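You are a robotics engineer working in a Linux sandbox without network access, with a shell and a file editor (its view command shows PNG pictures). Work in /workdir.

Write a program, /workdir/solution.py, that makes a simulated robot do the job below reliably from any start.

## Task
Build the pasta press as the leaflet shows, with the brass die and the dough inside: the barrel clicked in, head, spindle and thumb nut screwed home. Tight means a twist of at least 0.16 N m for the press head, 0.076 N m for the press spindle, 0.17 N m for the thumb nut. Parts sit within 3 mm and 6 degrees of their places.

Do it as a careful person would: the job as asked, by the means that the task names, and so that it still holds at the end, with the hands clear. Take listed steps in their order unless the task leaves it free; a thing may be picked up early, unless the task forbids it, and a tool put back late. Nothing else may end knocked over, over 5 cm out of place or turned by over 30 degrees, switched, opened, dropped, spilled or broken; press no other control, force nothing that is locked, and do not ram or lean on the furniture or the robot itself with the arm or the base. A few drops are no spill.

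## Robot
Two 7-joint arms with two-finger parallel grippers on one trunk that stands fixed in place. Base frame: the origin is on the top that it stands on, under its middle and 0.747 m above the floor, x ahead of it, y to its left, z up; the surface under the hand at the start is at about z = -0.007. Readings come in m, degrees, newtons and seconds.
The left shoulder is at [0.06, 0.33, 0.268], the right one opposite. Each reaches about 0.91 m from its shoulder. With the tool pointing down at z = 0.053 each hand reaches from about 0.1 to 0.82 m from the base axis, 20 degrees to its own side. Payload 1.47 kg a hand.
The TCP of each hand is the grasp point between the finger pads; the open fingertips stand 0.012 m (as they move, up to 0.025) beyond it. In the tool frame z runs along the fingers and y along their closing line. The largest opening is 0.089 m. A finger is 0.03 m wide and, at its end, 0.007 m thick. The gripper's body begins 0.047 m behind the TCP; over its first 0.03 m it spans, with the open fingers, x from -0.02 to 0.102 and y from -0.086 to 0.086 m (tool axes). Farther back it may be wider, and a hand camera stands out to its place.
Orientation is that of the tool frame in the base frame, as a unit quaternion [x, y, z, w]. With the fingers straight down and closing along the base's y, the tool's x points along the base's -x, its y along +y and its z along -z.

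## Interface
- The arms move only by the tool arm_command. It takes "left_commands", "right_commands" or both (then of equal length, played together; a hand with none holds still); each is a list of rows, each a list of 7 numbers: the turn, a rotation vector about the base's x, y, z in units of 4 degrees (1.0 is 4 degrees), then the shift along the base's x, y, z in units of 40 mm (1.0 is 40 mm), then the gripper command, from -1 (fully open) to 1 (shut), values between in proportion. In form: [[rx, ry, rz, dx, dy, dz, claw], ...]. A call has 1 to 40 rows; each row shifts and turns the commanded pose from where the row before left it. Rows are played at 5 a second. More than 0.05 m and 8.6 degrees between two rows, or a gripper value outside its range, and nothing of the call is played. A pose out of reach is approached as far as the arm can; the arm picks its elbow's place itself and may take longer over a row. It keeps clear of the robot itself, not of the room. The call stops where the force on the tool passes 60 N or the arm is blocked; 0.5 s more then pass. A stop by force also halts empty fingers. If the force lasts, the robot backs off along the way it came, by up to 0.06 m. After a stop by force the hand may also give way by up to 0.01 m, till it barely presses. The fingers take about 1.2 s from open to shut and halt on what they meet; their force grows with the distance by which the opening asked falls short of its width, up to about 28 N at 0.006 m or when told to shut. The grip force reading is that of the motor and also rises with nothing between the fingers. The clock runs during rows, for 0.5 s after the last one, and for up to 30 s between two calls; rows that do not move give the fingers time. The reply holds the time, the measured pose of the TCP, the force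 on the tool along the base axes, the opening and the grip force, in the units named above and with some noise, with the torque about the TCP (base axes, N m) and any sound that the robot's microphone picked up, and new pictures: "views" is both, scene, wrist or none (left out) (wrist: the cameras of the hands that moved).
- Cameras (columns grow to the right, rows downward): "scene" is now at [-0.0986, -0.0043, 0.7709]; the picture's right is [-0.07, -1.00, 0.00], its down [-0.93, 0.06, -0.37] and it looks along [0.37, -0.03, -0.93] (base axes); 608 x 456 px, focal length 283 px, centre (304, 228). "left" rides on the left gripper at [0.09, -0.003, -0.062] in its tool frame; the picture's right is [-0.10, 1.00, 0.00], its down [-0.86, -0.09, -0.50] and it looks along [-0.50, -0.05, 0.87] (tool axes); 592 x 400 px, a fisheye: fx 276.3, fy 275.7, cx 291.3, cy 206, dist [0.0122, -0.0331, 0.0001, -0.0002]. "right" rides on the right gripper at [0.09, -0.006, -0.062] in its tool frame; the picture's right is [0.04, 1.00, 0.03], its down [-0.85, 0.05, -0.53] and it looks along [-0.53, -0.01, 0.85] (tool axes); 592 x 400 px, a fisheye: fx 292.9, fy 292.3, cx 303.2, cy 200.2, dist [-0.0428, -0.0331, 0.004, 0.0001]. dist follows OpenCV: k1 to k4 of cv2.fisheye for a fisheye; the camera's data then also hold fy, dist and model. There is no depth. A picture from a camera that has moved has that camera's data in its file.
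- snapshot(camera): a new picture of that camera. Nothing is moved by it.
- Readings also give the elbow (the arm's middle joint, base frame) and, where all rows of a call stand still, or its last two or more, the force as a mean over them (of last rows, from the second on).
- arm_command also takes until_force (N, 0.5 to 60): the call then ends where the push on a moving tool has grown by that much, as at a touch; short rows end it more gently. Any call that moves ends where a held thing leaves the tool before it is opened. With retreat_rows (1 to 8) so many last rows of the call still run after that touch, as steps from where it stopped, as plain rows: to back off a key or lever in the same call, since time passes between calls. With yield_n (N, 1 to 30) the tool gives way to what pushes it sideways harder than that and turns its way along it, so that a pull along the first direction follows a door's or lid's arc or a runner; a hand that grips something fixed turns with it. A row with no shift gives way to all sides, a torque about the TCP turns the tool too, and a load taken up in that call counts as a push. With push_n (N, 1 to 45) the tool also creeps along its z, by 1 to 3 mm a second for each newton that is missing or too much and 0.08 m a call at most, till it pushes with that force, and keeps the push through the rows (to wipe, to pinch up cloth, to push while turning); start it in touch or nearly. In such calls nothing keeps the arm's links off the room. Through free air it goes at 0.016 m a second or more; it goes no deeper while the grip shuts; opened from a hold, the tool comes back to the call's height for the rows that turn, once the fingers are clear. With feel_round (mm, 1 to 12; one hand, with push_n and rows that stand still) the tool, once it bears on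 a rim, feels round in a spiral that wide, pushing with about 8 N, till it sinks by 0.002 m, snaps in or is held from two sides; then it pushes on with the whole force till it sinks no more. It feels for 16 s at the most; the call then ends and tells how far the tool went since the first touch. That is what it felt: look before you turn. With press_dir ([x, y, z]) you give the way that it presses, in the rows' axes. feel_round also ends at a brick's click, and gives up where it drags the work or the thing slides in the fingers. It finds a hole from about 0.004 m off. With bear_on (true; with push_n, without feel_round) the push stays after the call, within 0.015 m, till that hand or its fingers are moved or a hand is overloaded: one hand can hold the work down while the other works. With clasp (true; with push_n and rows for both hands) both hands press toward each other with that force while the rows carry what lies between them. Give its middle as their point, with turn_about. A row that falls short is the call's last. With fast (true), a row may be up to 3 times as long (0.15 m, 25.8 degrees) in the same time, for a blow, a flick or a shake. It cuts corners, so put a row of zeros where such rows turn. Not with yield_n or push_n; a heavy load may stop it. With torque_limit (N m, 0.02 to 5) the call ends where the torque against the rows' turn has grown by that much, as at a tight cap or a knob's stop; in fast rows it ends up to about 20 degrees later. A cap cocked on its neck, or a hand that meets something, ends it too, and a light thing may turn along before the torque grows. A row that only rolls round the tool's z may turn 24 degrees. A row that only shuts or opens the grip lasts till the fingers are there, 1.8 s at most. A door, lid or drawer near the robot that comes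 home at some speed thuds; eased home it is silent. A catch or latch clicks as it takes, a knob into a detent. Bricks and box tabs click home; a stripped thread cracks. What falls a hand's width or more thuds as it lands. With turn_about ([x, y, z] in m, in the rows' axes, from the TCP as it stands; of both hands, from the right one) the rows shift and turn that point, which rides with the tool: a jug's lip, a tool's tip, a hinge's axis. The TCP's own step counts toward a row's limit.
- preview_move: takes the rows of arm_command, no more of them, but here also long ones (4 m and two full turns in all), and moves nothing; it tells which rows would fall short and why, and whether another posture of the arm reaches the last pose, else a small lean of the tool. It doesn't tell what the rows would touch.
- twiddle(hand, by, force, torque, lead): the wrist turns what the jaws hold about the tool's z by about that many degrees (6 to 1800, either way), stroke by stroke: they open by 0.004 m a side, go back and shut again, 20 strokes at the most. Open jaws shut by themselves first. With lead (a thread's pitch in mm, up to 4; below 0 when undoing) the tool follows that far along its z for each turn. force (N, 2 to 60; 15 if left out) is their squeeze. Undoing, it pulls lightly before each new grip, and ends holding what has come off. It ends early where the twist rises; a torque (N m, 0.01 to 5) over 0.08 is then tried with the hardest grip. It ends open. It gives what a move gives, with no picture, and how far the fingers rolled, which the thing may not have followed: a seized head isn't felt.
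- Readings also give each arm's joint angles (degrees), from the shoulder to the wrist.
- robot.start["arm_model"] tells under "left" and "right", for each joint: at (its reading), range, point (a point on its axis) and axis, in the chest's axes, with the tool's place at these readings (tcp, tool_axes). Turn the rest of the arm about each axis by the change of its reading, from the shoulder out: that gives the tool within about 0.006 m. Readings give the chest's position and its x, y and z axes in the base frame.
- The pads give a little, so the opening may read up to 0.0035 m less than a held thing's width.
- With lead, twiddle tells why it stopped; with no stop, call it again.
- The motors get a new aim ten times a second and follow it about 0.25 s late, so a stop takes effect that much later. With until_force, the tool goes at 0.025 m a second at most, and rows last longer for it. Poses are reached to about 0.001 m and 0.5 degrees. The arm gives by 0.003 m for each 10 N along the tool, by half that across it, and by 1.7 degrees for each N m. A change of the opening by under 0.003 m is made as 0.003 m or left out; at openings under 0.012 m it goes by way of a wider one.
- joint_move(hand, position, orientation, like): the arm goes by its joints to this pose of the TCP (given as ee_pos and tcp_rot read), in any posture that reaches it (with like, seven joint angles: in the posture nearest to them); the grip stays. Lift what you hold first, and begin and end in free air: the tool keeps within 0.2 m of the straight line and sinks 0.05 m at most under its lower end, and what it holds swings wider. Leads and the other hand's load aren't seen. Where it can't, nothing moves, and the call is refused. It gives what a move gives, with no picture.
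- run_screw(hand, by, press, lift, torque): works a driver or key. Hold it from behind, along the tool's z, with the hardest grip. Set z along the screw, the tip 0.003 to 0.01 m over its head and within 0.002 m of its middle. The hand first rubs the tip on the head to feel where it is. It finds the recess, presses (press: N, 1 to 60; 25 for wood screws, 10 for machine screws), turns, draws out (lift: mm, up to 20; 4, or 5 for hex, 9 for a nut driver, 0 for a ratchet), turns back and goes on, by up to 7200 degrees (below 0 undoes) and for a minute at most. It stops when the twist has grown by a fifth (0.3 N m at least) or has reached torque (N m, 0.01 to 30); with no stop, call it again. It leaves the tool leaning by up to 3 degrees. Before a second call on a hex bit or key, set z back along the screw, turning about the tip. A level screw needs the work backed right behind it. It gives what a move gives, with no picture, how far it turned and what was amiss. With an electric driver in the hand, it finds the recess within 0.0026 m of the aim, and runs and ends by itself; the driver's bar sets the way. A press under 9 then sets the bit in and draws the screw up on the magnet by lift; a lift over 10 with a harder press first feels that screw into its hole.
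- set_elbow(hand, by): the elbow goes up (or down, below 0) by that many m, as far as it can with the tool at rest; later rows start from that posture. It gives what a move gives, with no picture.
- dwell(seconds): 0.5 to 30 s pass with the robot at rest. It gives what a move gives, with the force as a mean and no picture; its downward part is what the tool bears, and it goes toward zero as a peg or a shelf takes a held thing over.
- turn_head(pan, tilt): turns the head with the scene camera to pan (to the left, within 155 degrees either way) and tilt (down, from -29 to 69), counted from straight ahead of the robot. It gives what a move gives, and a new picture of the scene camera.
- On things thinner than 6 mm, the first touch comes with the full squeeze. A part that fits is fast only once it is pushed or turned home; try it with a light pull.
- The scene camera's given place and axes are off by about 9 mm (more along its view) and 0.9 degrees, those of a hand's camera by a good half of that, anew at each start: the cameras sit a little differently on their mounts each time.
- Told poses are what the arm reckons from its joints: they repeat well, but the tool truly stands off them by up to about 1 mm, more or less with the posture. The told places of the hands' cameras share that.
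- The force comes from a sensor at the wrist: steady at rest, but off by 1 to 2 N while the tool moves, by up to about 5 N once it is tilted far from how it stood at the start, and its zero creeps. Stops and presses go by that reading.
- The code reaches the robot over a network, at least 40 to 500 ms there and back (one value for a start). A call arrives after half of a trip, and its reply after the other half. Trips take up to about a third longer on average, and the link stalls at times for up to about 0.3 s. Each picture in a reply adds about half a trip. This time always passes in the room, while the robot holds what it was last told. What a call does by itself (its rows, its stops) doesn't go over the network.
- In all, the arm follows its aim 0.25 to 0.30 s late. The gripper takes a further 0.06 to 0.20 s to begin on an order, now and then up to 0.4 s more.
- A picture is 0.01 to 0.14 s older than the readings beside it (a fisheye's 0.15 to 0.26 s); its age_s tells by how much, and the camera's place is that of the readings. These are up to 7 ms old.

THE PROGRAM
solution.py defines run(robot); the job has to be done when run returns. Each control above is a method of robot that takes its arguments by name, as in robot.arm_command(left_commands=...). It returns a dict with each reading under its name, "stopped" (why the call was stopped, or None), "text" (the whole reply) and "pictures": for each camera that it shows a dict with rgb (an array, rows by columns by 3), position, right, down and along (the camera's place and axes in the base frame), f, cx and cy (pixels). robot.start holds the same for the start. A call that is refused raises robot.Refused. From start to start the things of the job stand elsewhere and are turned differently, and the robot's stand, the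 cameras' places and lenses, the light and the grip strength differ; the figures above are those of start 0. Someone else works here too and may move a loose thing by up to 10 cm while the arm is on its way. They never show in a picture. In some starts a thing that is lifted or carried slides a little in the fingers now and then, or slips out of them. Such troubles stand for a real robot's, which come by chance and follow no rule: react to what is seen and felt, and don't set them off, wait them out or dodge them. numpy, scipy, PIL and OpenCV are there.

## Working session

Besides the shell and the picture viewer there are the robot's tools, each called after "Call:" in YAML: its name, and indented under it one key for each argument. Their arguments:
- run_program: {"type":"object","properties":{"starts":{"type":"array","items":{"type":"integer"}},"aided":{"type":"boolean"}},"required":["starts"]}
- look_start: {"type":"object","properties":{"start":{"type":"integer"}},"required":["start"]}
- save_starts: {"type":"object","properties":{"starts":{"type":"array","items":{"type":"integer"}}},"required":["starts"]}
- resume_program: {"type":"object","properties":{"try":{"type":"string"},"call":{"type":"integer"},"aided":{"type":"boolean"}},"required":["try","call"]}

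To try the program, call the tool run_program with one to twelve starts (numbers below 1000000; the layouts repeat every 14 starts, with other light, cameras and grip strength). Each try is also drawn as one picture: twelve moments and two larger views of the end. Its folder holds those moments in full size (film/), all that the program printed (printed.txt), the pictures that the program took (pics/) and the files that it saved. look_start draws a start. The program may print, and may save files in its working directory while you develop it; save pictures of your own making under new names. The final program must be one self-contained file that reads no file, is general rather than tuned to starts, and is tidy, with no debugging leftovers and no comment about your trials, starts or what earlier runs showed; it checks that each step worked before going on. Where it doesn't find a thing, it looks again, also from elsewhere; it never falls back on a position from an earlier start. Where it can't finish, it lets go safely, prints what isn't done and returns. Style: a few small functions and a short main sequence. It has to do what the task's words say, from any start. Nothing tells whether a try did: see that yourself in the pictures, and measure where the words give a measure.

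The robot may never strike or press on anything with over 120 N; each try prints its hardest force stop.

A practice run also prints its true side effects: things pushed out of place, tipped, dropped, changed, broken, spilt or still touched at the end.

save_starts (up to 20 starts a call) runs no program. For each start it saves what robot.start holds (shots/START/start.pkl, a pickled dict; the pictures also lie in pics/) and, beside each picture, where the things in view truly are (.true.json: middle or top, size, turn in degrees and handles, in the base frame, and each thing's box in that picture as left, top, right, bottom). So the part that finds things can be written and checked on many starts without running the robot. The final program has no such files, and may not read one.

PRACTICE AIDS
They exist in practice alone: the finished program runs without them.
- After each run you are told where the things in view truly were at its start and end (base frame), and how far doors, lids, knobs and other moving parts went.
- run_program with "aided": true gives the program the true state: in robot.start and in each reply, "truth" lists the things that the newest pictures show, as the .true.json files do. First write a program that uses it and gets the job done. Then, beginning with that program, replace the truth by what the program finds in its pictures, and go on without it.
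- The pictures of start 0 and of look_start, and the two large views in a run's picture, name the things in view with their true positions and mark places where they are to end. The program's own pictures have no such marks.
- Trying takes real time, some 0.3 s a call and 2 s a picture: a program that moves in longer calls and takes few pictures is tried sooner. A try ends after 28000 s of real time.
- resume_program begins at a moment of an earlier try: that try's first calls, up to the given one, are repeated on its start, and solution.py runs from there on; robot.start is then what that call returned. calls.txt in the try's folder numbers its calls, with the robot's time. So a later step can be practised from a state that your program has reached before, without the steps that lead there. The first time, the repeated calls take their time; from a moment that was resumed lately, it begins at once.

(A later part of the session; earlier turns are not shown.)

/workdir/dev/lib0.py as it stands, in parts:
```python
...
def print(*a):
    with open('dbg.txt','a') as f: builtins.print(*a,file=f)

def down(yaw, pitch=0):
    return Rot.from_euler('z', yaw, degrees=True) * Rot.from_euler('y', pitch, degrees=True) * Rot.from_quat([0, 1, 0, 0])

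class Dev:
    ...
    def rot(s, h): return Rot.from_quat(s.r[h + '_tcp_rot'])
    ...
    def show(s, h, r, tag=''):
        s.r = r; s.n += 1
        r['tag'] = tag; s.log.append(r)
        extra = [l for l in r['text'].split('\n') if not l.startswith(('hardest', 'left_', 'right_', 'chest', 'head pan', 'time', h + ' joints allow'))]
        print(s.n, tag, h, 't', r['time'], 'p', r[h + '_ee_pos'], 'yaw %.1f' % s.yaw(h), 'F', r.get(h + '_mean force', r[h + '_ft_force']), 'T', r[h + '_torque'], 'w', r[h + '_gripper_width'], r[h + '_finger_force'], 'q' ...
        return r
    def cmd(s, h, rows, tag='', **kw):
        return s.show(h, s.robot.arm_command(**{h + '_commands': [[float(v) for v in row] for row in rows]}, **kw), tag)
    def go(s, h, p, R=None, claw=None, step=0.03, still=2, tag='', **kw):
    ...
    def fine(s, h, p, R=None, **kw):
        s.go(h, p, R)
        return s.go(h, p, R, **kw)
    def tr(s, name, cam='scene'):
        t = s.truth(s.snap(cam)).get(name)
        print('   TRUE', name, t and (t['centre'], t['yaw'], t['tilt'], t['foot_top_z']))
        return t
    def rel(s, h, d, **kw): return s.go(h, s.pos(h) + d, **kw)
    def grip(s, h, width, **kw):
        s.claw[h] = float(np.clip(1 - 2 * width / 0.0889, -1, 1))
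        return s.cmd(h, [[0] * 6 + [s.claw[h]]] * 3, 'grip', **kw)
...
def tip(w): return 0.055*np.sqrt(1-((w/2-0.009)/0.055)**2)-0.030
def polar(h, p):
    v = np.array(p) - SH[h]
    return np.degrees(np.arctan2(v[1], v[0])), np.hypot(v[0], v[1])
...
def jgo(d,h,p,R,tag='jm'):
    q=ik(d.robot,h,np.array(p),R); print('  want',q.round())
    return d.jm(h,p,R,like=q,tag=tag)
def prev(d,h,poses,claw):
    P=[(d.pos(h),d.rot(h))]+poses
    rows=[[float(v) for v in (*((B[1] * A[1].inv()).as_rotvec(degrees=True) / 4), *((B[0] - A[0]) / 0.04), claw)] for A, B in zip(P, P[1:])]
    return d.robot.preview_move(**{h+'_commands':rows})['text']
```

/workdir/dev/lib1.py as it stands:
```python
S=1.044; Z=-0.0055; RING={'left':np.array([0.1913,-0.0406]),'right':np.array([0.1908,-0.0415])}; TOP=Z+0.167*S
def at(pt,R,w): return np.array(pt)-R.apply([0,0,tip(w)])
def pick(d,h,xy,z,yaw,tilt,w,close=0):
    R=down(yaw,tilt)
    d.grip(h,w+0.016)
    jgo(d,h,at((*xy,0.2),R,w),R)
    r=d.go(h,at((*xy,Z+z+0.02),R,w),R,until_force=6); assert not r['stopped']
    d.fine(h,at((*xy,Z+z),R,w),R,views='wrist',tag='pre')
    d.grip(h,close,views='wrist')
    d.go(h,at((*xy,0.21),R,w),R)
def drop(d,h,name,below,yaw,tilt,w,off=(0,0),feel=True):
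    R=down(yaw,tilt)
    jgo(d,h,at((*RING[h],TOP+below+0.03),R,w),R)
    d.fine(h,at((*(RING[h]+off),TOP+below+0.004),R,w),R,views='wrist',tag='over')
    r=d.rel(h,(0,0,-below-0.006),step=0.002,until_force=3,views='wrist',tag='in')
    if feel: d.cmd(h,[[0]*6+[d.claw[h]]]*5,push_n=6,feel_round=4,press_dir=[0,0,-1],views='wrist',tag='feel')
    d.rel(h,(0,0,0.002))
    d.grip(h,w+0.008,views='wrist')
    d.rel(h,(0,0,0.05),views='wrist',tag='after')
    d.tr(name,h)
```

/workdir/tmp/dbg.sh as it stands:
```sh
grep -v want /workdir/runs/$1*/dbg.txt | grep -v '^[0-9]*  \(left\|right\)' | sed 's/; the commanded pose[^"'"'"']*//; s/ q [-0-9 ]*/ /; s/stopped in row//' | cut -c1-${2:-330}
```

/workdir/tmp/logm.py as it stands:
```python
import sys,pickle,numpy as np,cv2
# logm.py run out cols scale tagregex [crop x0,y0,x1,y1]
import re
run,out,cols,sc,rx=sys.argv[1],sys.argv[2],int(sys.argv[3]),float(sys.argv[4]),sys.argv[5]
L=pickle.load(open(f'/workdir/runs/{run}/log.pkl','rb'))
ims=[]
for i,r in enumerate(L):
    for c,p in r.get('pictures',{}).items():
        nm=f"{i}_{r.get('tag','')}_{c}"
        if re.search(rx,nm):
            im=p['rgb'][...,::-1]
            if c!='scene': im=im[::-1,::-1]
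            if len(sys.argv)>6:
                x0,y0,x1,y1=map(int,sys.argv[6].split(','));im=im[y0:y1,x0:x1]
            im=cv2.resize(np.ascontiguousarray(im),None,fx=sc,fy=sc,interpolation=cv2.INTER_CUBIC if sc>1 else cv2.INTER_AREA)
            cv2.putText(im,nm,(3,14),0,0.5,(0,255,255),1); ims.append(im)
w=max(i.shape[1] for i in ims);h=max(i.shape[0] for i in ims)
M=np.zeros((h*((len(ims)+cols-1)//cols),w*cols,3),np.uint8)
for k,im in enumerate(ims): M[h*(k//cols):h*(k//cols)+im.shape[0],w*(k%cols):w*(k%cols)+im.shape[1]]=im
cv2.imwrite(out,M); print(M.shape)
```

```bash
cd /workdir && sh tmp/dbg.sh 017 520; python3 tmp/logm.py 017_start8 tmp/a.png 6 1 'right' 150,20,450,320; tail -3 runs/017_start8/calls.txt
```

```text
3 over right t 361.7 p [0.1884, -0.0461, 0.2716] yaw -118.0 F [-0.08, -0.25, -1.65] T [0.06, -0.01, 0.03] w 0.0263 27.9 
   TRUE press spindle ([0.19, -0.042, 0.239], 138.0, 0, [0.188, 0.291])
5 in right t 364.9 p [0.1888, -0.0458, 0.2685] yaw -118.0 F [0.2, 0.5, -2.6] T [0.06, -0.02, 0.02] w 0.0263 27.7 [" 3 (right hand): the force on the tool changed by as much as was asked's line, as far along as the tool got"]
   TRUE press spindle ([0.191, -0.042, 0.236], 138.0, 0, [0.185, 0.287])
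6 feel right t 369.5 p [0.1889, -0.0457, 0.2685] yaw -118.0 F [0.41, -0.12, 2.58] T [0.12, 0.02, 0.01] w 0.0263 28.0 ['the right tool went since the first touch: [0.0, 0.0, 0.0]', ' 5 (right hand): it sank and bears again, or is held from two sides']
   TRUE press spindle ([0.191, -0.042, 0.236], 138.0, 0, [0.185, 0.287])
7 grip right t 371.6 p [0.1889, -0.0456, 0.2685] yaw -118.0 F [-0.13, -0.31, -0.3] T [0.04, -0.01, 0.02] w 0.0316 0.0 
   TRUE press spindle ([0.191, -0.042, 0.236], 138.0, 0, [0.185, 0.287])
9 up right t 374.9 p [0.1902, -0.0412, 0.2685] yaw -117.9 F [0.05, -0.11, -0.35] T [0.02, 0.01, 0.02] w 0.0316 0.0 
10 tw right t 395.1 p [0.1912, -0.0415, 0.2639] yaw 61.8 F [0.04, 0.12, -1.36] T [0.02, -0.03, 0.03] w 0.0392 0.0 ['fingers rolled: 360.0', 'strokes: 3']
   TRUE press spindle ([0.191, -0.042, 0.23], 137.0, 0, [0.179, 0.281])
   TRUE press piston None
11 tw right t 424.0 p [0.1916, -0.0405, 0.2591] yaw 61.7 F [0.2, -0.15, -0.85] T [0.03, 0.04, 0.02] w 0.0403 0.1 ['fingers rolled: 360.0', 'strokes: 3']
   TRUE press spindle ([0.191, -0.042, 0.224], 137.0, 0, [0.172, 0.275])
   TRUE press piston None
12 tw right t 492.8 p [0.191, -0.0421, 0.2457] yaw -138.4 F [0.06, -0.13, -0.02] T [0.02, 0.0, 0.02] w 0.0403 0.0 ['fingers rolled: 783.0', 'strokes: 7', 'stopped: the twist at the wrist rose to the torque asked for']
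   TRUE press spindle ([0.191, -0.042, 0.21], 72.0, 0, [0.159, 0.261])
   TRUE press piston None
(900, 1800, 3)
146 492.8 s twiddle
147 493.1 s snapshot
148 493.4 s snapshot
```

View /workdir/tmp/a.png

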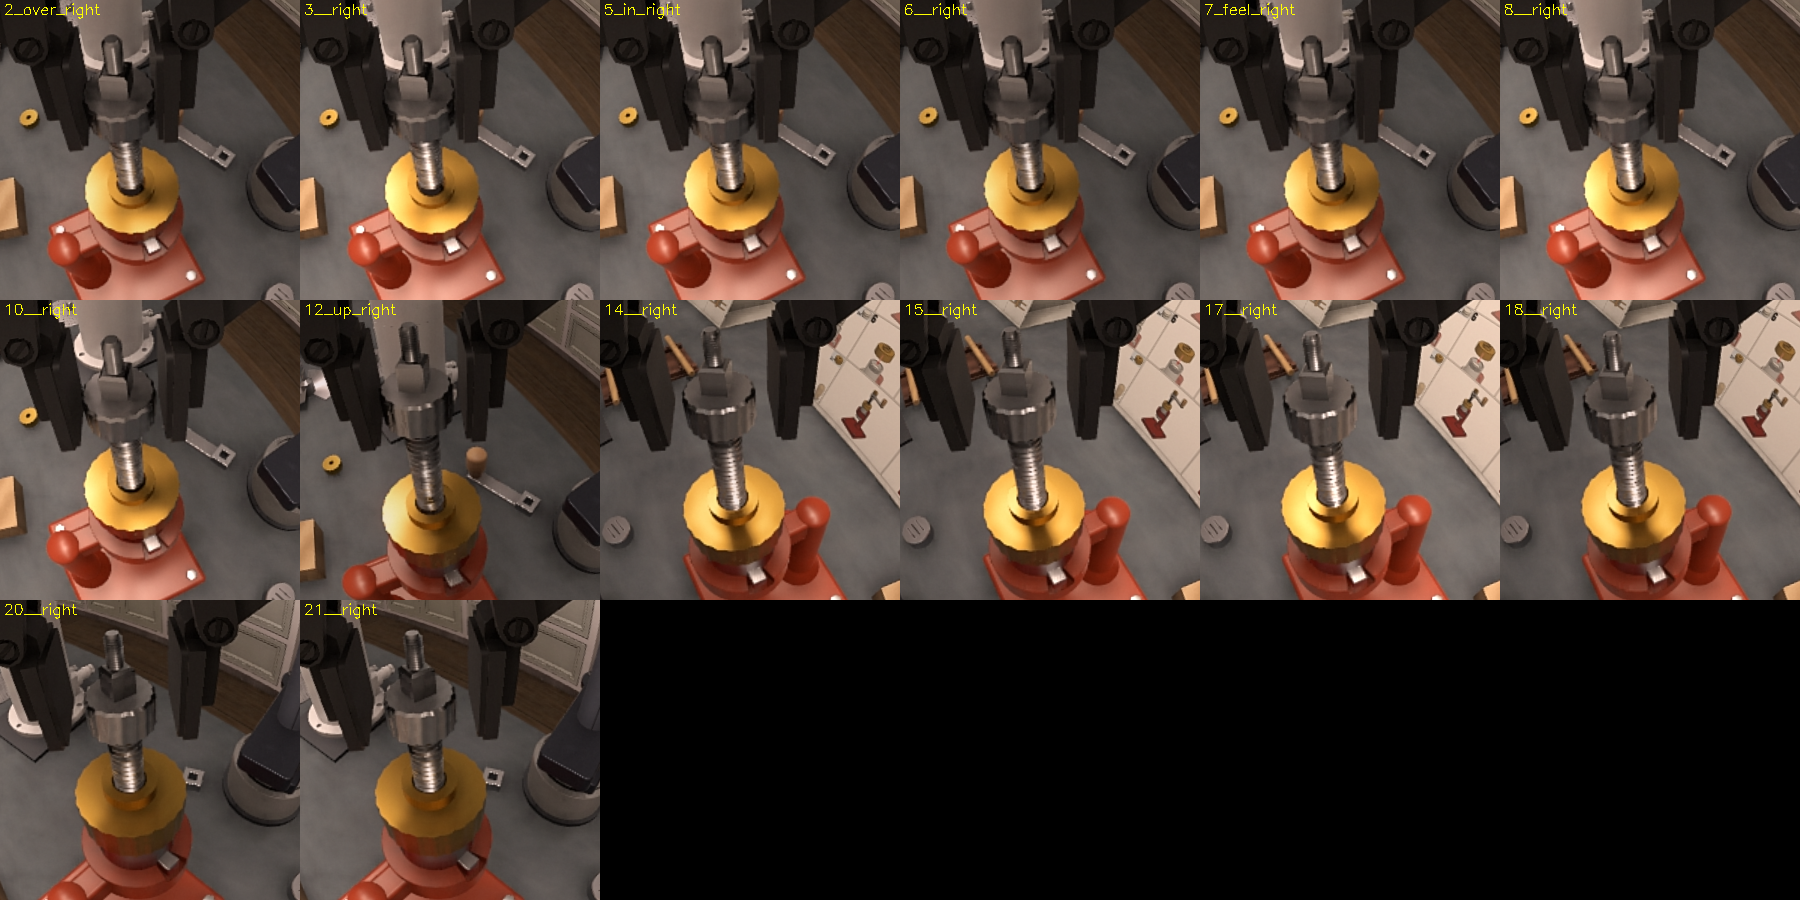

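```bash
cd /workdir
cat > dev/e11.py <<'E'
def u(a): return np.array([np.cos(np.radians(a)),np.sin(np.radians(a))])
def main(d):
    h='right'; w=0.018
    d.rel(h,(0,0,0.07))
    d.grip(h,0.036)
    hub=np.array([0.06,-0.117])-0.038*S*u(-70); xy=hub+0.029*u(-70); R=down(110)
    jgo(d,h,at((*xy,0.29),R,w),R)
    print(prev(d,h,[(at((*xy,Z+0.002),R,w),R)],d.claw[h]))
    d.go(h,at((*xy,0.02),R,w),R,until_force=6,tag='down')
    d.fine(h,at((*xy,Z+0.002),R,w),R,views='wrist',tag='pre')
    d.grip(h,0,views='wrist')
    d.go(h,at((*xy,0.28),R,w),R)
    R=down(72); xy=RING[h]+0.029*u(-108)
    jgo(d,h,at((*xy,0.28),R,w),R)
    d.fine(h,at((*xy,0.266),R,w),R,views='wrist',tag='over')
    t=d.tr('press crank',h)
    d.rel(h,(0,0,-0.035),step=0.002,until_force=3,views='wrist',tag='in')
    t=d.tr('press crank',h)
    if t['foot_top_z'][0]>0.238:
        d.cmd(h,[[0]*6+[1]]*5,push_n=4,feel_round=2.5,press_dir=[0,0,-1],views='wrist',tag='feel')
        t=d.tr('press crank',h)
    d.cmd(h,[[0]*6+[1]]*10,push_n=8,tag='push')
    d.grip(h,0.032)
    d.rel(h,(0,0,0.07),views='wrist',tag='after')
    d.tr('press crank',h)
    xy=(0.229,-0.271); w=0.026; az,r=polar(h,(*xy,0)); R=down(az+180,-8)
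    d.grip(h,0.042)
    jgo(d,h,at((*xy,0.3),R,w),R)
    d.go(h,at((*xy,0.02),R,w),R,until_force=6,tag='down')
    d.fine(h,at((*xy,Z+0.004),R,w),R,views='wrist',tag='pre')
    d.grip(h,0,views='wrist')
    d.go(h,at((*xy,0.3),R,w),R)
    R=down(-118,-8)
    jgo(d,h,at((*RING[h],0.3),R,w),R)
    d.fine(h,at((*RING[h],0.27),R,w),R,views='wrist',tag='over')
    d.tr('thumb nut',h)
    d.rel(h,(0,0,-0.02),step=0.002,until_force=3,views='wrist',tag='in')
    d.tr('thumb nut',h)
E
cat dev/lib0.py dev/lib1.py dev/e11.py > solution.py
```

```text
(no output)
```

Call:
resume_program:
  try: "017_start8"
  call: 146
  aided: true

```text
start 8: the program ran to its end; ended at 578 s after 32 calls; force stops 0; side effects: fm crock was pushed out of place; pp nut is still touched; picture: runs/018_start8/film.png
truly, at the start (base frame, m): brass die middle [0.032, 0.186, 0.003], turned -112.0 degrees; pasta dough middle [0.378, 0.098, 0.012], turned -89.0 degrees; press piston middle [0.1, 0.208, 0.005], turned -108.0 degrees; press crank middle [0.06, -0.117, 0.018], turned -70.0 degrees; press barrel middle [0.206, 0.084, 0.039], turned -74.0 degrees; press head middle [0.141, -0.179, 0.009], turned -108.0 degrees; press spindle middle [0.318, -0.166, 0.052], turned -109.0 degrees; thumb nut middle [0.229, -0.271, 0.002], turned -110.0 degrees; pasta press leaflet middle [0.513, 0.024, 0.127], turned -97.0 degrees; spindle block middle [0.318, -0.166, 0.011], turned -109.0 degrees; dowel middle [0.316, 0.392, 0.016], turned 173.0 degrees; dowel middle [0.271, 0.397, 0.016], turned 173.0 degrees; dowel middle [0.226, 0.402, 0.016], turned 173.0 degrees; dowel rest middle [0.247, 0.4, 0.005], turned -97.0 degrees; dowel middle [0.181, 0.407, 0.016], turned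 173.0 degrees
truly, at the end (base frame, m): press crank middle [0.07, -0.167, 0.018], turned -71.0 degrees; press barrel middle [0.191, -0.042, 0.125], turned -97.0 degrees; press head middle [0.191, -0.042, 0.169], turned 72.0 degrees; press spindle middle [0.191, -0.042, 0.21], turned 72.0 degrees; thumb nut middle [0.191, -0.042, 0.262], turned -66.0 degrees; spindle block middle [0.318, -0.166, 0.011], turned -109.0 degrees; steel die middle [0.097, 0.1, 0.003], turned -77.0 degrees; dowel middle [0.316, 0.392, 0.016], turned 173.0 degrees; dowel middle [0.271, 0.397, 0.016], turned 173.0 degrees; dowel middle [0.226, 0.402, 0.016], turned 173.0 degrees; dowel rest middle [0.247, 0.4, 0.005], turned -97.0 degrees; dowel middle [0.181, 0.407, 0.016], turned 173.0 degrees; pasta press leaflet middle [0.513, 0.024, 0.127], turned -97.0 degrees; rack knob middle [0.2, 0.561, 0.014], turned -97.0 degrees
```

```bash
cd /workdir && sh tmp/dbg.sh 018 420; python3 tmp/logm.py 018_start8 tmp/a.png 6 1 '[a-z]_right' 150,20,450,320; tail -4 runs/018_start8/calls.txt
```

```text
2 grip right t 496.2 p [0.1912, -0.0421, 0.3154] yaw -138.4 F [0.18, -0.14, -0.22] T [0.02, 0.03, 0.02] w 0.0364 0.1 
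3 jm right t 500.0 p [0.0566, -0.1073, 0.3151] yaw 110.2 F [0.1, 0.0, -0.3] T [0.0, 0.01, 0.01] w 0.0364 0.0 
every row is in reach
4 down right t 512.3 p [0.0564, -0.1076, 0.045] yaw 110.0 F [0.11, -0.03, -0.29] T [0.02, 0.02, 0.02] w 0.0364 0.0 
6 pre right t 515.0 p [0.0567, -0.1068, 0.0216] yaw 110.0 F [-0.63, 0.3, 3.83] T [-0.04, 0.01, 0.01] w 0.0381 0.9 
7 grip right t 521.3 p [0.0566, -0.1065, 0.0211] yaw 110.0 F [0.45, 0.03, 3.92] T [0.04, -0.02, 0.04] w 0.0213 22.6 
9 jm right t 526.2 p [0.1826, -0.0693, 0.3051] yaw 71.9 F [0.0, 0.0, -0.3] T [0.0, -0.01, 0.02] w 0.0 21.4 
11 over right t 528.9 p [0.182, -0.0691, 0.2909] yaw 72.0 F [-0.03, -0.31, -0.02] T [0.08, -0.04, 0.02] w 0.0 21.5 
   TRUE press crank ([0.07, -0.167, 0.018], -71.0, 0, [-0.006, 0.041])
12 in right t 533.8 p [0.1826, -0.0683, 0.2602] yaw 72.0 F [0.0, -0.1, 0.4] T [-0.01, 0.02, 0.02] w 0.0 21.7 [" 19 (right hand): the force on the tool changed by as much as was asked's line, as far along as the tool got"]
   TRUE press crank ([0.07, -0.167, 0.018], -71.0, 0, [-0.006, 0.041])
13 push right t 537.0 p [0.1828, -0.068, 0.2601] yaw 72.0 F [-1.67, -3.73, 7.76] T [0.03, 0.0, 0.04] w 0.0 22.1 
14 grip right t 539.2 p [0.1827, -0.0681, 0.2601] yaw 72.0 F [-0.04, -0.19, 0.04] T [0.02, -0.01, 0.02] w 0.0319 0.1 
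15 after right t 541.0 p [0.1821, -0.0684, 0.3263] yaw 72.0 F [-0.19, -0.46, 0.11] T [0.04, -0.02, 0.02] w 0.0319 0.1 
   TRUE press crank ([0.07, -0.167, 0.018], -71.0, 0, [-0.006, 0.041])
16 grip right t 543.2 p [0.1821, -0.0684, 0.326] yaw 72.0 F [-0.04, -0.22, -0.11] T [0.04, -0.02, 0.02] w 0.042 0.0 
17 jm right t 547.4 p [0.2319, -0.2697, 0.3245] yaw -160.6 F [-0.1, -0.1, 0.0] T [0.01, -0.02, 0.01] w 0.042 0.1 
18 down right t 559.8 p [0.2324, -0.2696, 0.0446] yaw -160.7 F [0.19, -0.28, -0.43] T [0.05, 0.0, 0.02] w 0.042 0.0 
20 pre right t 562.5 p [0.2324, -0.2705, 0.0231] yaw -160.6 F [-0.02, -0.25, -0.05] T [0.05, -0.01, 0.01] w 0.042 0.0 
21 grip right t 564.5 p [0.2326, -0.2704, 0.023] yaw -160.6 F [0.06, -0.29, -0.05] T [0.06, -0.01, 0.01] w 0.0269 28.0 
23 jm right t 570.7 p [0.1925, -0.0394, 0.3248] yaw -117.8 F [0.1, -0.4, -0.8] T [0.06, 0.01, 0.02] w 0.0269 27.5 
25 over right t 574.4 p [0.1927, -0.0385, 0.2949] yaw -118.4 F [0.11, -0.37, -0.87] T [0.06, 0.0, 0.02] w 0.0269 28.1 
   TRUE thumb nut ([0.19, -0.042, 0.274], -68.0, 0, [0.266, 0.282])
26 in right t 577.3 p [0.193, -0.038, 0.2834] yaw -118.4 F [0.4, 0.2, 0.1] T [0.02, 0.0, 0.02] w 0.0269 28.0 [" 8 (right hand): the force on the tool changed by as much as was asked's line, as far along as the tool got"]
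   TRUE thumb nut ([0.191, -0.042, 0.262], -66.0, 0, [0.255, 0.27])
(600, 1800, 3)
175 574.4 s arm_command
176 574.7 s snapshot
177 577.3 s arm_command
178 577.6 s snapshot
```

View /workdir/tmp/a.png

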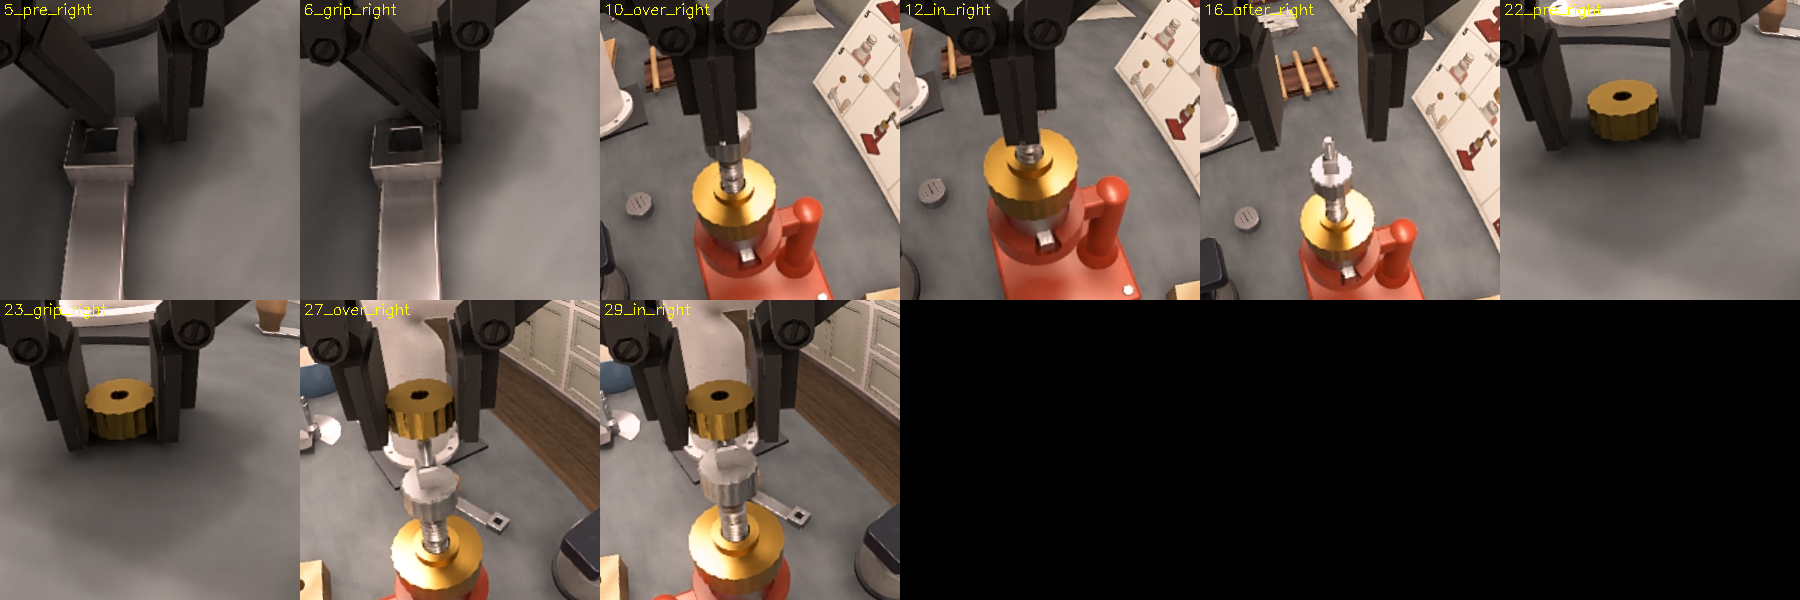

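```bash
cd /workdir
python3 - <<'E'
s=open('/workdir/dev/e11.py').read()
s=s.replace("""    print(prev(d,h,[(at((*xy,Z+0.002),R,w),R)],d.claw[h]))
    d.go(h,at((*xy,0.02),R,w),R,until_force=6,tag='down')
""","""    for z in (0.29,0.22,0.16,0.12,0.08,0.05):
        d.go(h,at((*xy,z),R,w),R,until_force=6,tag='down'); t=d.tr('press crank',h)
    a=t['yaw']; xy=np.array(t['centre'][:2])+(0.029-0.038*S)*u(a); R=down(a+180)
    d.go(h,at((*xy,0.02),R,w),R,until_force=6,tag='down')
""")
s+="""    d.rel(h,(0,0,0.004),step=0.001,until_force=4,tag='pull')
    d.tr('thumb nut',h)
    d.rel(h,(0,0,-0.01),step=0.002,until_force=3,tag='in')
    v=d.rot(h).apply([0,0,tip(w)])
    d.cmd(h,[[0,0,-2,0,0,0,1]]*10,turn_about=[float(x) for x in v],tag='turn')
    d.rel(h,(0,0,0.004),step=0.001,until_force=6,tag='pull')
    d.tr('thumb nut',h)
    d.grip(h,0.036)
    d.fine(h,(*RING[h],0.255+0.004+0.025),down(-118),views='wrist',tag='up')
    for by,tq in ((360,.25),(1800,.25),(360,.35),(360,.5),(360,.7)):
        r=d.show(h,d.robot.twiddle(hand=h,by=by,force=15,torque=tq,lead=1.5),'tw')
        d.tr('thumb nut',h); d.tr('press crank',h)
"""
open('/workdir/dev/e11.py','w').write(s)
E
cat dev/lib0.py dev/lib1.py dev/e11.py > solution.py
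```

```text
(no output)
```

Call:
resume_program:
  try: "017_start8"
  call: 146
  aided: true

```text
start 8: the program ran to its end; ended at 780 s after 67 calls; force stops 0; side effects: fm crock was pushed out of place; the hand isn't clear of pp nut; picture: runs/019_start8/film.png
truly, at the start (base frame, m): brass die middle [0.032, 0.186, 0.003], turned -112.0 degrees; pasta dough middle [0.378, 0.098, 0.012], turned -89.0 degrees; press piston middle [0.1, 0.208, 0.005], turned -108.0 degrees; press crank middle [0.06, -0.117, 0.018], turned -70.0 degrees; press barrel middle [0.206, 0.084, 0.039], turned -74.0 degrees; press head middle [0.141, -0.179, 0.009], turned -108.0 degrees; press spindle middle [0.318, -0.166, 0.052], turned -109.0 degrees; thumb nut middle [0.229, -0.271, 0.002], turned -110.0 degrees; pasta press leaflet middle [0.513, 0.024, 0.127], turned -97.0 degrees; spindle block middle [0.318, -0.166, 0.011], turned -109.0 degrees; dowel middle [0.316, 0.392, 0.016], turned 173.0 degrees; dowel middle [0.271, 0.397, 0.016], turned 173.0 degrees; dowel middle [0.226, 0.402, 0.016], turned 173.0 degrees; dowel rest middle [0.247, 0.4, 0.005], turned -97.0 degrees; dowel middle [0.181, 0.407, 0.016], turned 173.0 degrees
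truly, at the end (base frame, m): press crank middle [0.05, -0.171, 0.018], turned -75.0 degrees; press barrel middle [0.191, -0.042, 0.125], turned -97.0 degrees; press head middle [0.191, -0.042, 0.169], turned 72.0 degrees; press spindle middle [0.191, -0.042, 0.21], turned 70.0 degrees; thumb nut middle [0.191, -0.042, 0.256], turned -12.0 degrees; spindle block middle [0.318, -0.166, 0.011], turned -109.0 degrees; steel die middle [0.097, 0.1, 0.003], turned -77.0 degrees; dowel middle [0.316, 0.392, 0.016], turned 173.0 degrees; dowel middle [0.271, 0.397, 0.016], turned 173.0 degrees; dowel middle [0.226, 0.402, 0.016], turned 173.0 degrees; dowel rest middle [0.247, 0.4, 0.005], turned -97.0 degrees; pasta press leaflet middle [0.513, 0.024, 0.127], turned -97.0 degrees; dowel middle [0.181, 0.407, 0.016], turned 173.0 degrees; rack knob middle [0.2, 0.561, 0.014], turned -97.0 degrees
```

```bash
cd /workdir && sh tmp/dbg.sh 019 420 | grep -v ' grip\| jm' | sed 's/ right t [0-9.]*//'; python3 tmp/logm.py 019_start8 tmp/a.png 4 0.8 '(pre|over|in|feel|after|up)_right|[45][05]__right'; tail -1 runs/019_start8/calls.txt
```

```text
4 down p [0.0558, -0.1071, 0.3151] yaw 109.7 F [0.08, -0.16, -0.11] T [0.05, 0.01, 0.02] w 0.0364 0.0 
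   TRUE press crank ([0.06, -0.117, 0.018], -70.0, 0, [-0.006, 0.041])
5 down p [0.0563, -0.1062, 0.2446] yaw 110.2 F [0.04, -0.1, -0.24] T [0.02, -0.01, 0.02] w 0.0364 0.0 
   TRUE press crank ([0.06, -0.117, 0.018], -70.0, 0, [-0.006, 0.041])
6 down p [0.0564, -0.108, 0.1854] yaw 110.2 F [0.24, -0.01, -0.22] T [0.02, 0.03, 0.02] w 0.0364 0.0 
   TRUE press crank ([0.06, -0.117, 0.018], -70.0, 0, [-0.006, 0.041])
7 down p [0.0562, -0.1064, 0.145] yaw 109.7 F [0.13, -0.01, -0.32] T [0.03, 0.02, 0.02] w 0.0364 0.1 
   TRUE press crank ([0.06, -0.117, 0.018], -70.0, 0, [-0.006, 0.041])
8 down p [0.0568, -0.1073, 0.1047] yaw 110.0 F [0.22, -0.2, -0.32] T [0.04, 0.01, 0.02] w 0.0364 0.0 
   TRUE press crank ([0.05, -0.171, 0.018], -75.0, 0, [-0.006, 0.041])
9 down p [0.0566, -0.1067, 0.075] yaw 110.0 F [-0.03, -0.19, -0.22] T [0.05, -0.01, 0.03] w 0.0364 0.0 
   TRUE press crank ([0.05, -0.171, 0.018], -75.0, 0, [-0.006, 0.041])
10 down p [0.0523, -0.131, 0.0616] yaw 107.8 F [0.3, -0.3, -0.4] T [0.04, 0.04, 0.02] w 0.0364 0.2 ["right hand out of reach, approached as far as the arm can: row 2 (row 2: the arm would meet the robot's body; short by 0.014 m and 1.0 degrees)"]
12 pre p [0.0522, -0.1307, 0.0618] yaw 107.8 F [0.2, -0.2, -0.2] T [0.04, 0.03, 0.02] w 0.0364 0.1 ["right hand out of reach, approached as far as the arm can: row 1 (row 1: the arm would meet the robot's body; short by 0.025 m and 1.0 degrees)"]
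17 over p [0.1821, -0.0686, 0.2909] yaw 71.6 F [-0.05, -0.3, 0.04] T [0.06, -0.02, 0.02] w 0.0 21.1 
   TRUE press crank ([0.05, -0.171, 0.018], -75.0, 0, [-0.006, 0.041])
18 in p [0.1818, -0.0688, 0.2568] yaw 71.6 F [0.01, -0.18, 0.01] T [0.04, 0.0, 0.02] w 0.0 20.9 
   TRUE press crank ([0.05, -0.171, 0.018], -75.0, 0, [-0.006, 0.041])
19 push p [0.1819, -0.0687, 0.223] yaw 71.6 F [-0.09, -0.13, -0.11] T [0.02, -0.07, 0.02] w 0.0 20.9 
21 after p [0.1822, -0.0689, 0.2928] yaw 71.6 F [-0.07, -0.37, 0.08] T [0.03, 0.0, 0.02] w 0.0319 0.0 
   TRUE press crank ([0.05, -0.171, 0.018], -75.0, 0, [-0.006, 0.041])
24 down p [0.2322, -0.27, 0.045] yaw -160.9 F [0.06, -0.19, -0.14] T [0.05, -0.01, 0.01] w 0.042 0.1 
26 pre p [0.2327, -0.2705, 0.0226] yaw -160.9 F [0.15, -0.44, -0.39] T [0.05, 0.01, 0.01] w 0.042 0.1 
31 over p [0.1925, -0.0388, 0.2944] yaw -118.0 F [0.14, -0.39, -0.51] T [0.08, 0.03, 0.01] w 0.0269 27.6 
   TRUE thumb nut ([0.191, -0.042, 0.274], -67.0, 0, [0.266, 0.282])
32 in p [0.1929, -0.0382, 0.2831] yaw -118.0 F [0.7, -0.5, -0.2] T [0.07, 0.02, 0.02] w 0.0269 27.4 [" 8 (right hand): the force on the tool changed by as much as was asked's line, as far along as the tool got"]
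   TRUE thumb nut ([0.191, -0.042, 0.262], -67.0, 0, [0.255, 0.27])
33 pull p [0.1929, -0.0382, 0.2831] yaw -118.0 F [0.3, -0.3, -0.6] T [0.06, 0.01, 0.02] w 0.0269 28.3 [" 4 (right hand): the force on the tool changed by as much as was asked's line, as far along as the tool got"]
   TRUE thumb nut ([0.191, -0.042, 0.262], -67.0, 0, [0.255, 0.27])
34 in p [0.1929, -0.0382, 0.2831] yaw -118.0 F [0.9, -0.6, 0.2] T [0.09, -0.01, 0.01] w 0.0269 27.7 [" 3 (right hand): the force on the tool changed by as much as was asked's line, as far along as the tool got"]
35 turn p [0.1948, -0.0427, 0.2826] yaw 162.3 F [0.9, -1.2, 0.0] T [0.07, 0.0, 0.03] w 0.0269 27.8 
36 pull p [0.1947, -0.0428, 0.2827] yaw 162.3 F [0.9, -0.3, -0.6] T [0.1, 0.03, -0.01] w 0.0269 27.3 [" 5 (right hand): the force on the tool changed by as much as was asked's line, as far along as the tool got"]
   TRUE thumb nut ([0.191, -0.042, 0.262], -146.0, 0, [0.254, 0.27])
39 up p [0.1909, -0.0417, 0.2842] yaw -118.2 F [0.18, -0.51, -0.28] T [0.1, 0.01, 0.02] w 0.0361 0.0 
40 tw p [0.1911, -0.0417, 0.283] yaw 62.3 F [0.17, -0.5, -0.06] T [0.08, 0.01, 0.02] w 0.0403 0.1 ['fingers rolled: 360.0', 'strokes: 3']
   TRUE thumb nut ([0.191, -0.042, 0.261], -147.0, 0, [0.253, 0.269])
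   TRUE press crank ([0.05, -0.171, 0.018], -75.0, 0, [-0.006, 0.041])
41 tw p [0.1911, -0.0416, 0.2801] yaw 31.8 F [0.22, -0.64, -0.12] T [0.1, 0.02, 0.01] w 0.0403 0.0 ['fingers rolled: 930.0', 'strokes: 6']
   TRUE thumb nut ([0.191, -0.042, 0.258], 2.0, 0, [0.251, 0.266])
   TRUE press crank ([0.05, -0.171, 0.018], -75.0, 0, [-0.006, 0.041])
42 tw p [0.1913, -0.0413, 0.2792] yaw 31.7 F [0.27, -0.51, -0.13] T [0.1, 0.02, 0.01] w 0.0403 0.1 ['fingers rolled: 360.0', 'strokes: 3']
   TRUE thumb nut ([0.191, -0.042, 0.257], 2.0, 0, [0.25, 0.265])
   TRUE press crank ([0.05, -0.171, 0.018], -75.0, 0, [-0.006, 0.041])
43 tw p [0.1906, -0.0417, 0.2776] yaw 31.8 F [0.28, -0.61, -0.19] T [0.11, 0.02, 0.01] w 0.0403 0.1 ['fingers rolled: 360.0', 'strokes: 3']
   TRUE thumb nut ([0.191, -0.042, 0.256], 3.0, 0, [0.248, 0.264])
   TRUE press crank ([0.05, -0.171, 0.018], -75.0, 0, [-0.006, 0.041])
44 tw p [0.1914, -0.0411, 0.2767] yaw 32.0 F [0.24, -0.62, -0.1] T [0.09, 0.01, 0.01] w 0.04 0.0 ['fingers rolled: 360.0', 'strokes: 5']
   TRUE thumb nut ([0.191, -0.042, 0.256], -12.0, 0, [0.248, 0.264])
   TRUE press crank ([0.05, -0.171, 0.018], -75.0, 0, [-0.006, 0.041])
(960, 1896, 3)
213 779.7 s snapshot
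```

View /workdir/tmp/a.png

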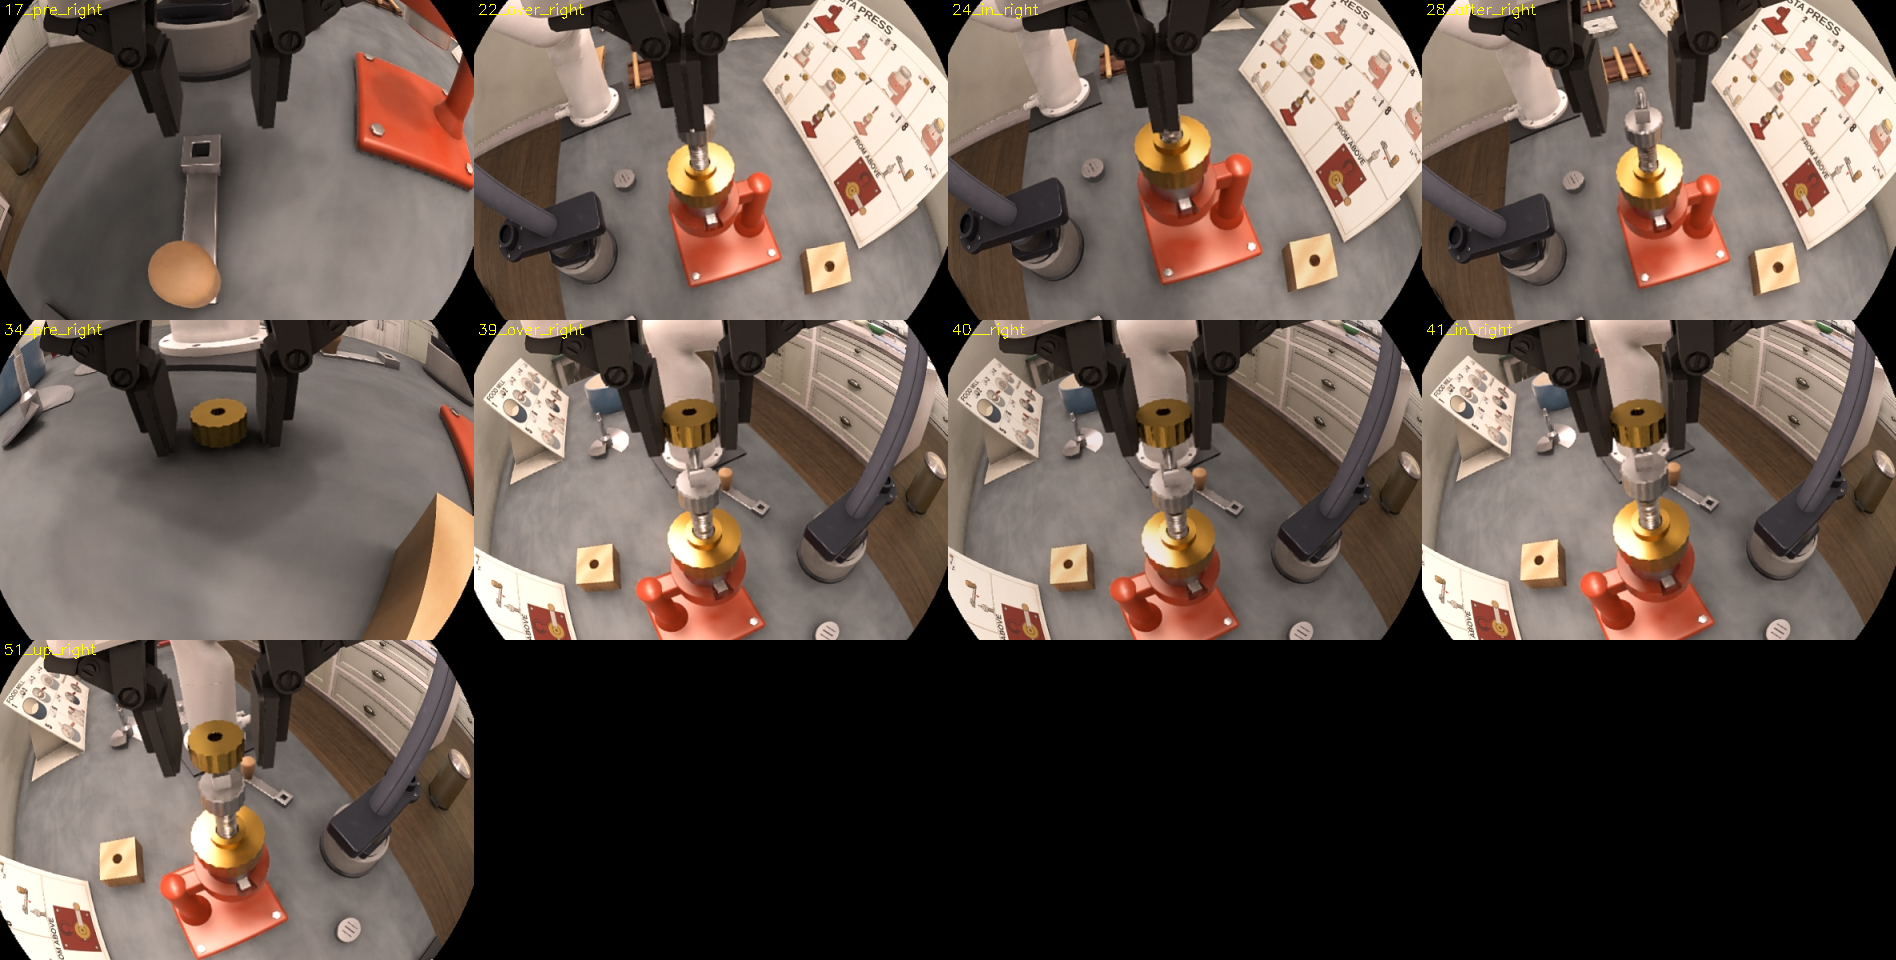

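```bash
cd /workdir
cat > dev/e12.py <<'E'
def u(a): return np.array([np.cos(np.radians(a)),np.sin(np.radians(a))])
def main(d):
    h='right'; w=0.023
    t=d.tr('press crank',h)
    a=t['yaw']; xy=np.array(t['centre'][:2])+(-0.038*S)*u(a); R=down(a+180,8)
    d.grip(h,0.04)
    d.go(h,at((*xy,0.02),R,w),R,until_force=6,tag='down')
    d.fine(h,at((*xy,Z+0.004),R,w),R,views='wrist',tag='pre')
    d.grip(h,0,views='wrist')
    d.go(h,at((*xy,0.28),R,w),R)
    R=down(72,8); xy=RING[h]
    jgo(d,h,at((*xy,0.28),R,w),R)
    d.fine(h,at((*xy,0.27),R,w),R,views='wrist',tag='over')
    t=d.tr('press crank',h)
    d.rel(h,(0,0,-0.04),step=0.002,until_force=3,views='wrist',tag='in')
    t=d.tr('press crank',h)
    for off,dy in ((0.0015,0),(0,4),(0,8),(0,14),(0.001,5)):
        R=down(72+dy,8)
        d.rel(h,(0,0,0.016))
        d.fine(h,at((*(xy+off),0.255),R,w),R)
        d.rel(h,(0,0,-0.03),step=0.002,until_force=3,tag='in %s %s'%(off,dy))
        t=d.tr('press crank',h)
        if t['foot_top_z'][0]>0.238:
            d.cmd(h,[[0]*6+[1]]*5,push_n=4,feel_round=2.5,press_dir=[0,0,-1],tag='feel')
            t=d.tr('press crank',h)
    d.cmd(h,[[0]*6+[1]]*10,push_n=8,tag='push')
    d.grip(h,0.034)
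    d.rel(h,(0,0,0.05),views='wrist',tag='after')
    d.tr('press crank',h)
E
cat dev/lib0.py dev/lib1.py dev/e12.py > solution.py
```

```text
(no output)
```

Call:
resume_program:
  try: "019_start8"
  call: 160
  aided: true

```text
start 8: the program ran to its end; ended at 601 s after 50 calls; force stops 0; side effects: fm crock was pushed out of place; picture: runs/020_start8/film.png
truly, at the start (base frame, m): brass die middle [0.032, 0.186, 0.003], turned -112.0 degrees; pasta dough middle [0.378, 0.098, 0.012], turned -89.0 degrees; press piston middle [0.1, 0.208, 0.005], turned -108.0 degrees; press crank middle [0.06, -0.117, 0.018], turned -70.0 degrees; press barrel middle [0.206, 0.084, 0.039], turned -74.0 degrees; press head middle [0.141, -0.179, 0.009], turned -108.0 degrees; press spindle middle [0.318, -0.166, 0.052], turned -109.0 degrees; thumb nut middle [0.229, -0.271, 0.002], turned -110.0 degrees; pasta press leaflet middle [0.513, 0.024, 0.127], turned -97.0 degrees; spindle block middle [0.318, -0.166, 0.011], turned -109.0 degrees; dowel middle [0.316, 0.392, 0.016], turned 173.0 degrees; dowel middle [0.271, 0.397, 0.016], turned 173.0 degrees; dowel middle [0.226, 0.402, 0.016], turned 173.0 degrees; dowel rest middle [0.247, 0.4, 0.005], turned -97.0 degrees; dowel middle [0.181, 0.407, 0.016], turned 173.0 degrees
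truly, at the end (base frame, m): press crank middle [0.178, -0.082, 0.256], turned -109.0 degrees; press barrel middle [0.191, -0.042, 0.125], turned -97.0 degrees; press head middle [0.191, -0.042, 0.169], turned 72.0 degrees; press spindle middle [0.191, -0.042, 0.21], turned 71.0 degrees; thumb nut middle [0.229, -0.271, 0.002], turned -110.0 degrees; dowel middle [0.316, 0.392, 0.016], turned 173.0 degrees; dowel middle [0.271, 0.397, 0.016], turned 173.0 degrees; spindle block middle [0.318, -0.166, 0.011], turned -109.0 degrees; steel die middle [0.097, 0.1, 0.003], turned -77.0 degrees; dowel middle [0.226, 0.402, 0.016], turned 173.0 degrees; dowel rest middle [0.247, 0.4, 0.005], turned -97.0 degrees; dowel middle [0.181, 0.407, 0.016], turned 173.0 degrees; pasta press leaflet middle [0.513, 0.024, 0.127], turned -97.0 degrees; rack knob middle [0.2, 0.561, 0.014], turned -97.0 degrees
```

```bash
cd /workdir && sed -i "s/| cut -c1/| sed \"s\/: the force on the tool changed by.*\/ TOUCH\/\" | cut -c1/" tmp/dbg.sh; sh tmp/dbg.sh 020 420 | grep -v ' jm' | sed 's/ right t [0-9.]*//'; python3 tmp/logm.py 020_start8 tmp/a.png 5 1.2 '(pre|grip|over|in|feel|after|up)_right' 150,0,450,400; tail -1 runs/020_start8/calls.txt
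```

```text
   TRUE press crank ([0.05, -0.171, 0.018], -75.0, 0, [-0.006, 0.041])
1 grip p [0.0566, -0.1065, 0.0752] yaw 110.0 F [-0.01, -0.27, -0.12] T [0.03, -0.02, 0.02] w 0.0403 0.0 
2 down p [0.0385, -0.1297, 0.0446] yaw 105.1 F [-0.06, -0.27, -0.16] T [0.03, -0.02, 0.03] w 0.0403 0.1 
4 pre p [0.0394, -0.1288, 0.0234] yaw 105.2 F [0.19, -0.15, -0.23] T [0.03, 0.01, 0.02] w 0.0403 0.1 
5 grip p [0.0394, -0.1288, 0.0233] yaw 105.2 F [0.14, -0.23, -0.18] T [0.09, 0.0, 0.03] w 0.0227 27.4 
9 over p [0.1917, -0.038, 0.2945] yaw 72.0 F [-0.06, -0.26, -1.19] T [0.13, -0.03, 0.02] w 0.0227 27.9 
   TRUE press crank ([0.178, -0.079, 0.289], -108.0, 0, [0.265, 0.313])
10 in p [0.1921, -0.0377, 0.2649] yaw 72.0 F [-0.1, -0.1, 0.1] T [0.05, -0.04, 0.03] w 0.0227 27.8 [" 17 (right hand) TOUCH
   TRUE press crank ([0.178, -0.079, 0.259], -108.0, 0, [0.236, 0.283])
14 in 0.0015 0 p [0.1931, -0.0372, 0.275] yaw 71.9 F [-0.2, -1.5, -0.5] T [0.05, 0.0, 0.02] w 0.0227 28.3 [" 5 (right hand) TOUCH
   TRUE press crank ([0.179, -0.079, 0.269], -108.0, 0, [0.245, 0.293])
15 feel p [0.1928, -0.0378, 0.2648] yaw 72.0 F [-0.55, -1.39, 1.04] T [0.07, 0.0, 0.02] w 0.0227 28.2 ['the right tool went since the first touch: [-0.0004, -0.0007, -0.01]', ' 5 (right hand): it sank and bears again, or is held from two sides']
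   TRUE press crank ([0.179, -0.079, 0.259], -108.0, 0, [0.236, 0.283])
19 in 0 4 p [0.1919, -0.0373, 0.2649] yaw 76.2 F [0.3, -0.1, 0.0] T [0.08, 0.02, 0.01] w 0.0227 27.3 [" 10 (right hand) TOUCH
   TRUE press crank ([0.181, -0.08, 0.259], -104.0, 0, [0.236, 0.283])
23 in 0 8 p [0.1916, -0.0376, 0.2744] yaw 80.0 F [0.3, -0.4, -0.2] T [0.11, -0.02, 0.02] w 0.0227 27.6 [" 5 (right hand) TOUCH
   TRUE press crank ([0.184, -0.081, 0.269], -100.0, 0, [0.245, 0.293])
24 feel p [0.1918, -0.0371, 0.2746] yaw 79.8 F [1.89, 0.39, 2.66] T [0.09, -0.04, 0.02] w 0.0227 28.1 ['the right tool went since the first touch: [0.0006, 0.0008, -0.0004]', ' 5 (right hand): it sank and bears again, or is held from two sides']
   TRUE press crank ([0.184, -0.08, 0.27], -100.0, 1, [0.245, 0.294])
28 in 0 14 p [0.1914, -0.0374, 0.2749] yaw 85.9 F [0.6, -1.4, -0.2] T [0.11, -0.01, 0.02] w 0.0227 27.8 [" 5 (right hand) TOUCH
   TRUE press crank ([0.188, -0.081, 0.27], -94.0, 0, [0.246, 0.293])
29 feel p [0.1929, -0.0405, 0.2763] yaw 86.0 F [0.06, -1.27, 2.63] T [0.15, 0.0, 0.01] w 0.0227 27.8 ['the right tool went since the first touch: [0.0014, -0.003, 0.0014]', ' 5 (right hand): it sank and bears again, or is held from two sides']
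   TRUE press crank ([0.19, -0.084, 0.27], -94.0, 1, [0.246, 0.295])
33 in 0.001 5 p [0.1925, -0.037, 0.2753] yaw 76.6 F [0.2, -0.8, -1.0] T [0.11, 0.02, 0.01] w 0.0227 28.0 [" 5 (right hand) TOUCH
   TRUE press crank ([0.182, -0.08, 0.269], -103.0, 1, [0.245, 0.293])
34 feel p [0.1924, -0.0378, 0.265] yaw 76.7 F [-0.49, -1.7, 0.98] T [0.11, -0.03, 0.01] w 0.0227 27.4 ['the right tool went since the first touch: [-0.0003, -0.0003, -0.0099]', ' 5 (right hand): it sank and bears again, or is held from two sides']
   TRUE press crank ([0.182, -0.08, 0.26], -103.0, 0, [0.236, 0.283])
35 push p [0.1925, -0.0376, 0.2649] yaw 76.7 F [-1.36, -1.09, 6.69] T [-0.02, -0.05, 0.0] w 0.0227 27.6 
36 grip p [0.1924, -0.0376, 0.2649] yaw 76.7 F [-0.03, -0.45, -0.28] T [0.05, -0.01, 0.02] w 0.0336 0.1 
37 after p [0.1921, -0.0383, 0.3103] yaw 76.7 F [0.2, -0.76, 0.15] T [0.06, 0.02, 0.01] w 0.0336 0.0 
   TRUE press crank ([0.178, -0.082, 0.256], -109.0, 8, [0.225, 0.286])
(480, 1800, 3)
210 601.0 s snapshot
```

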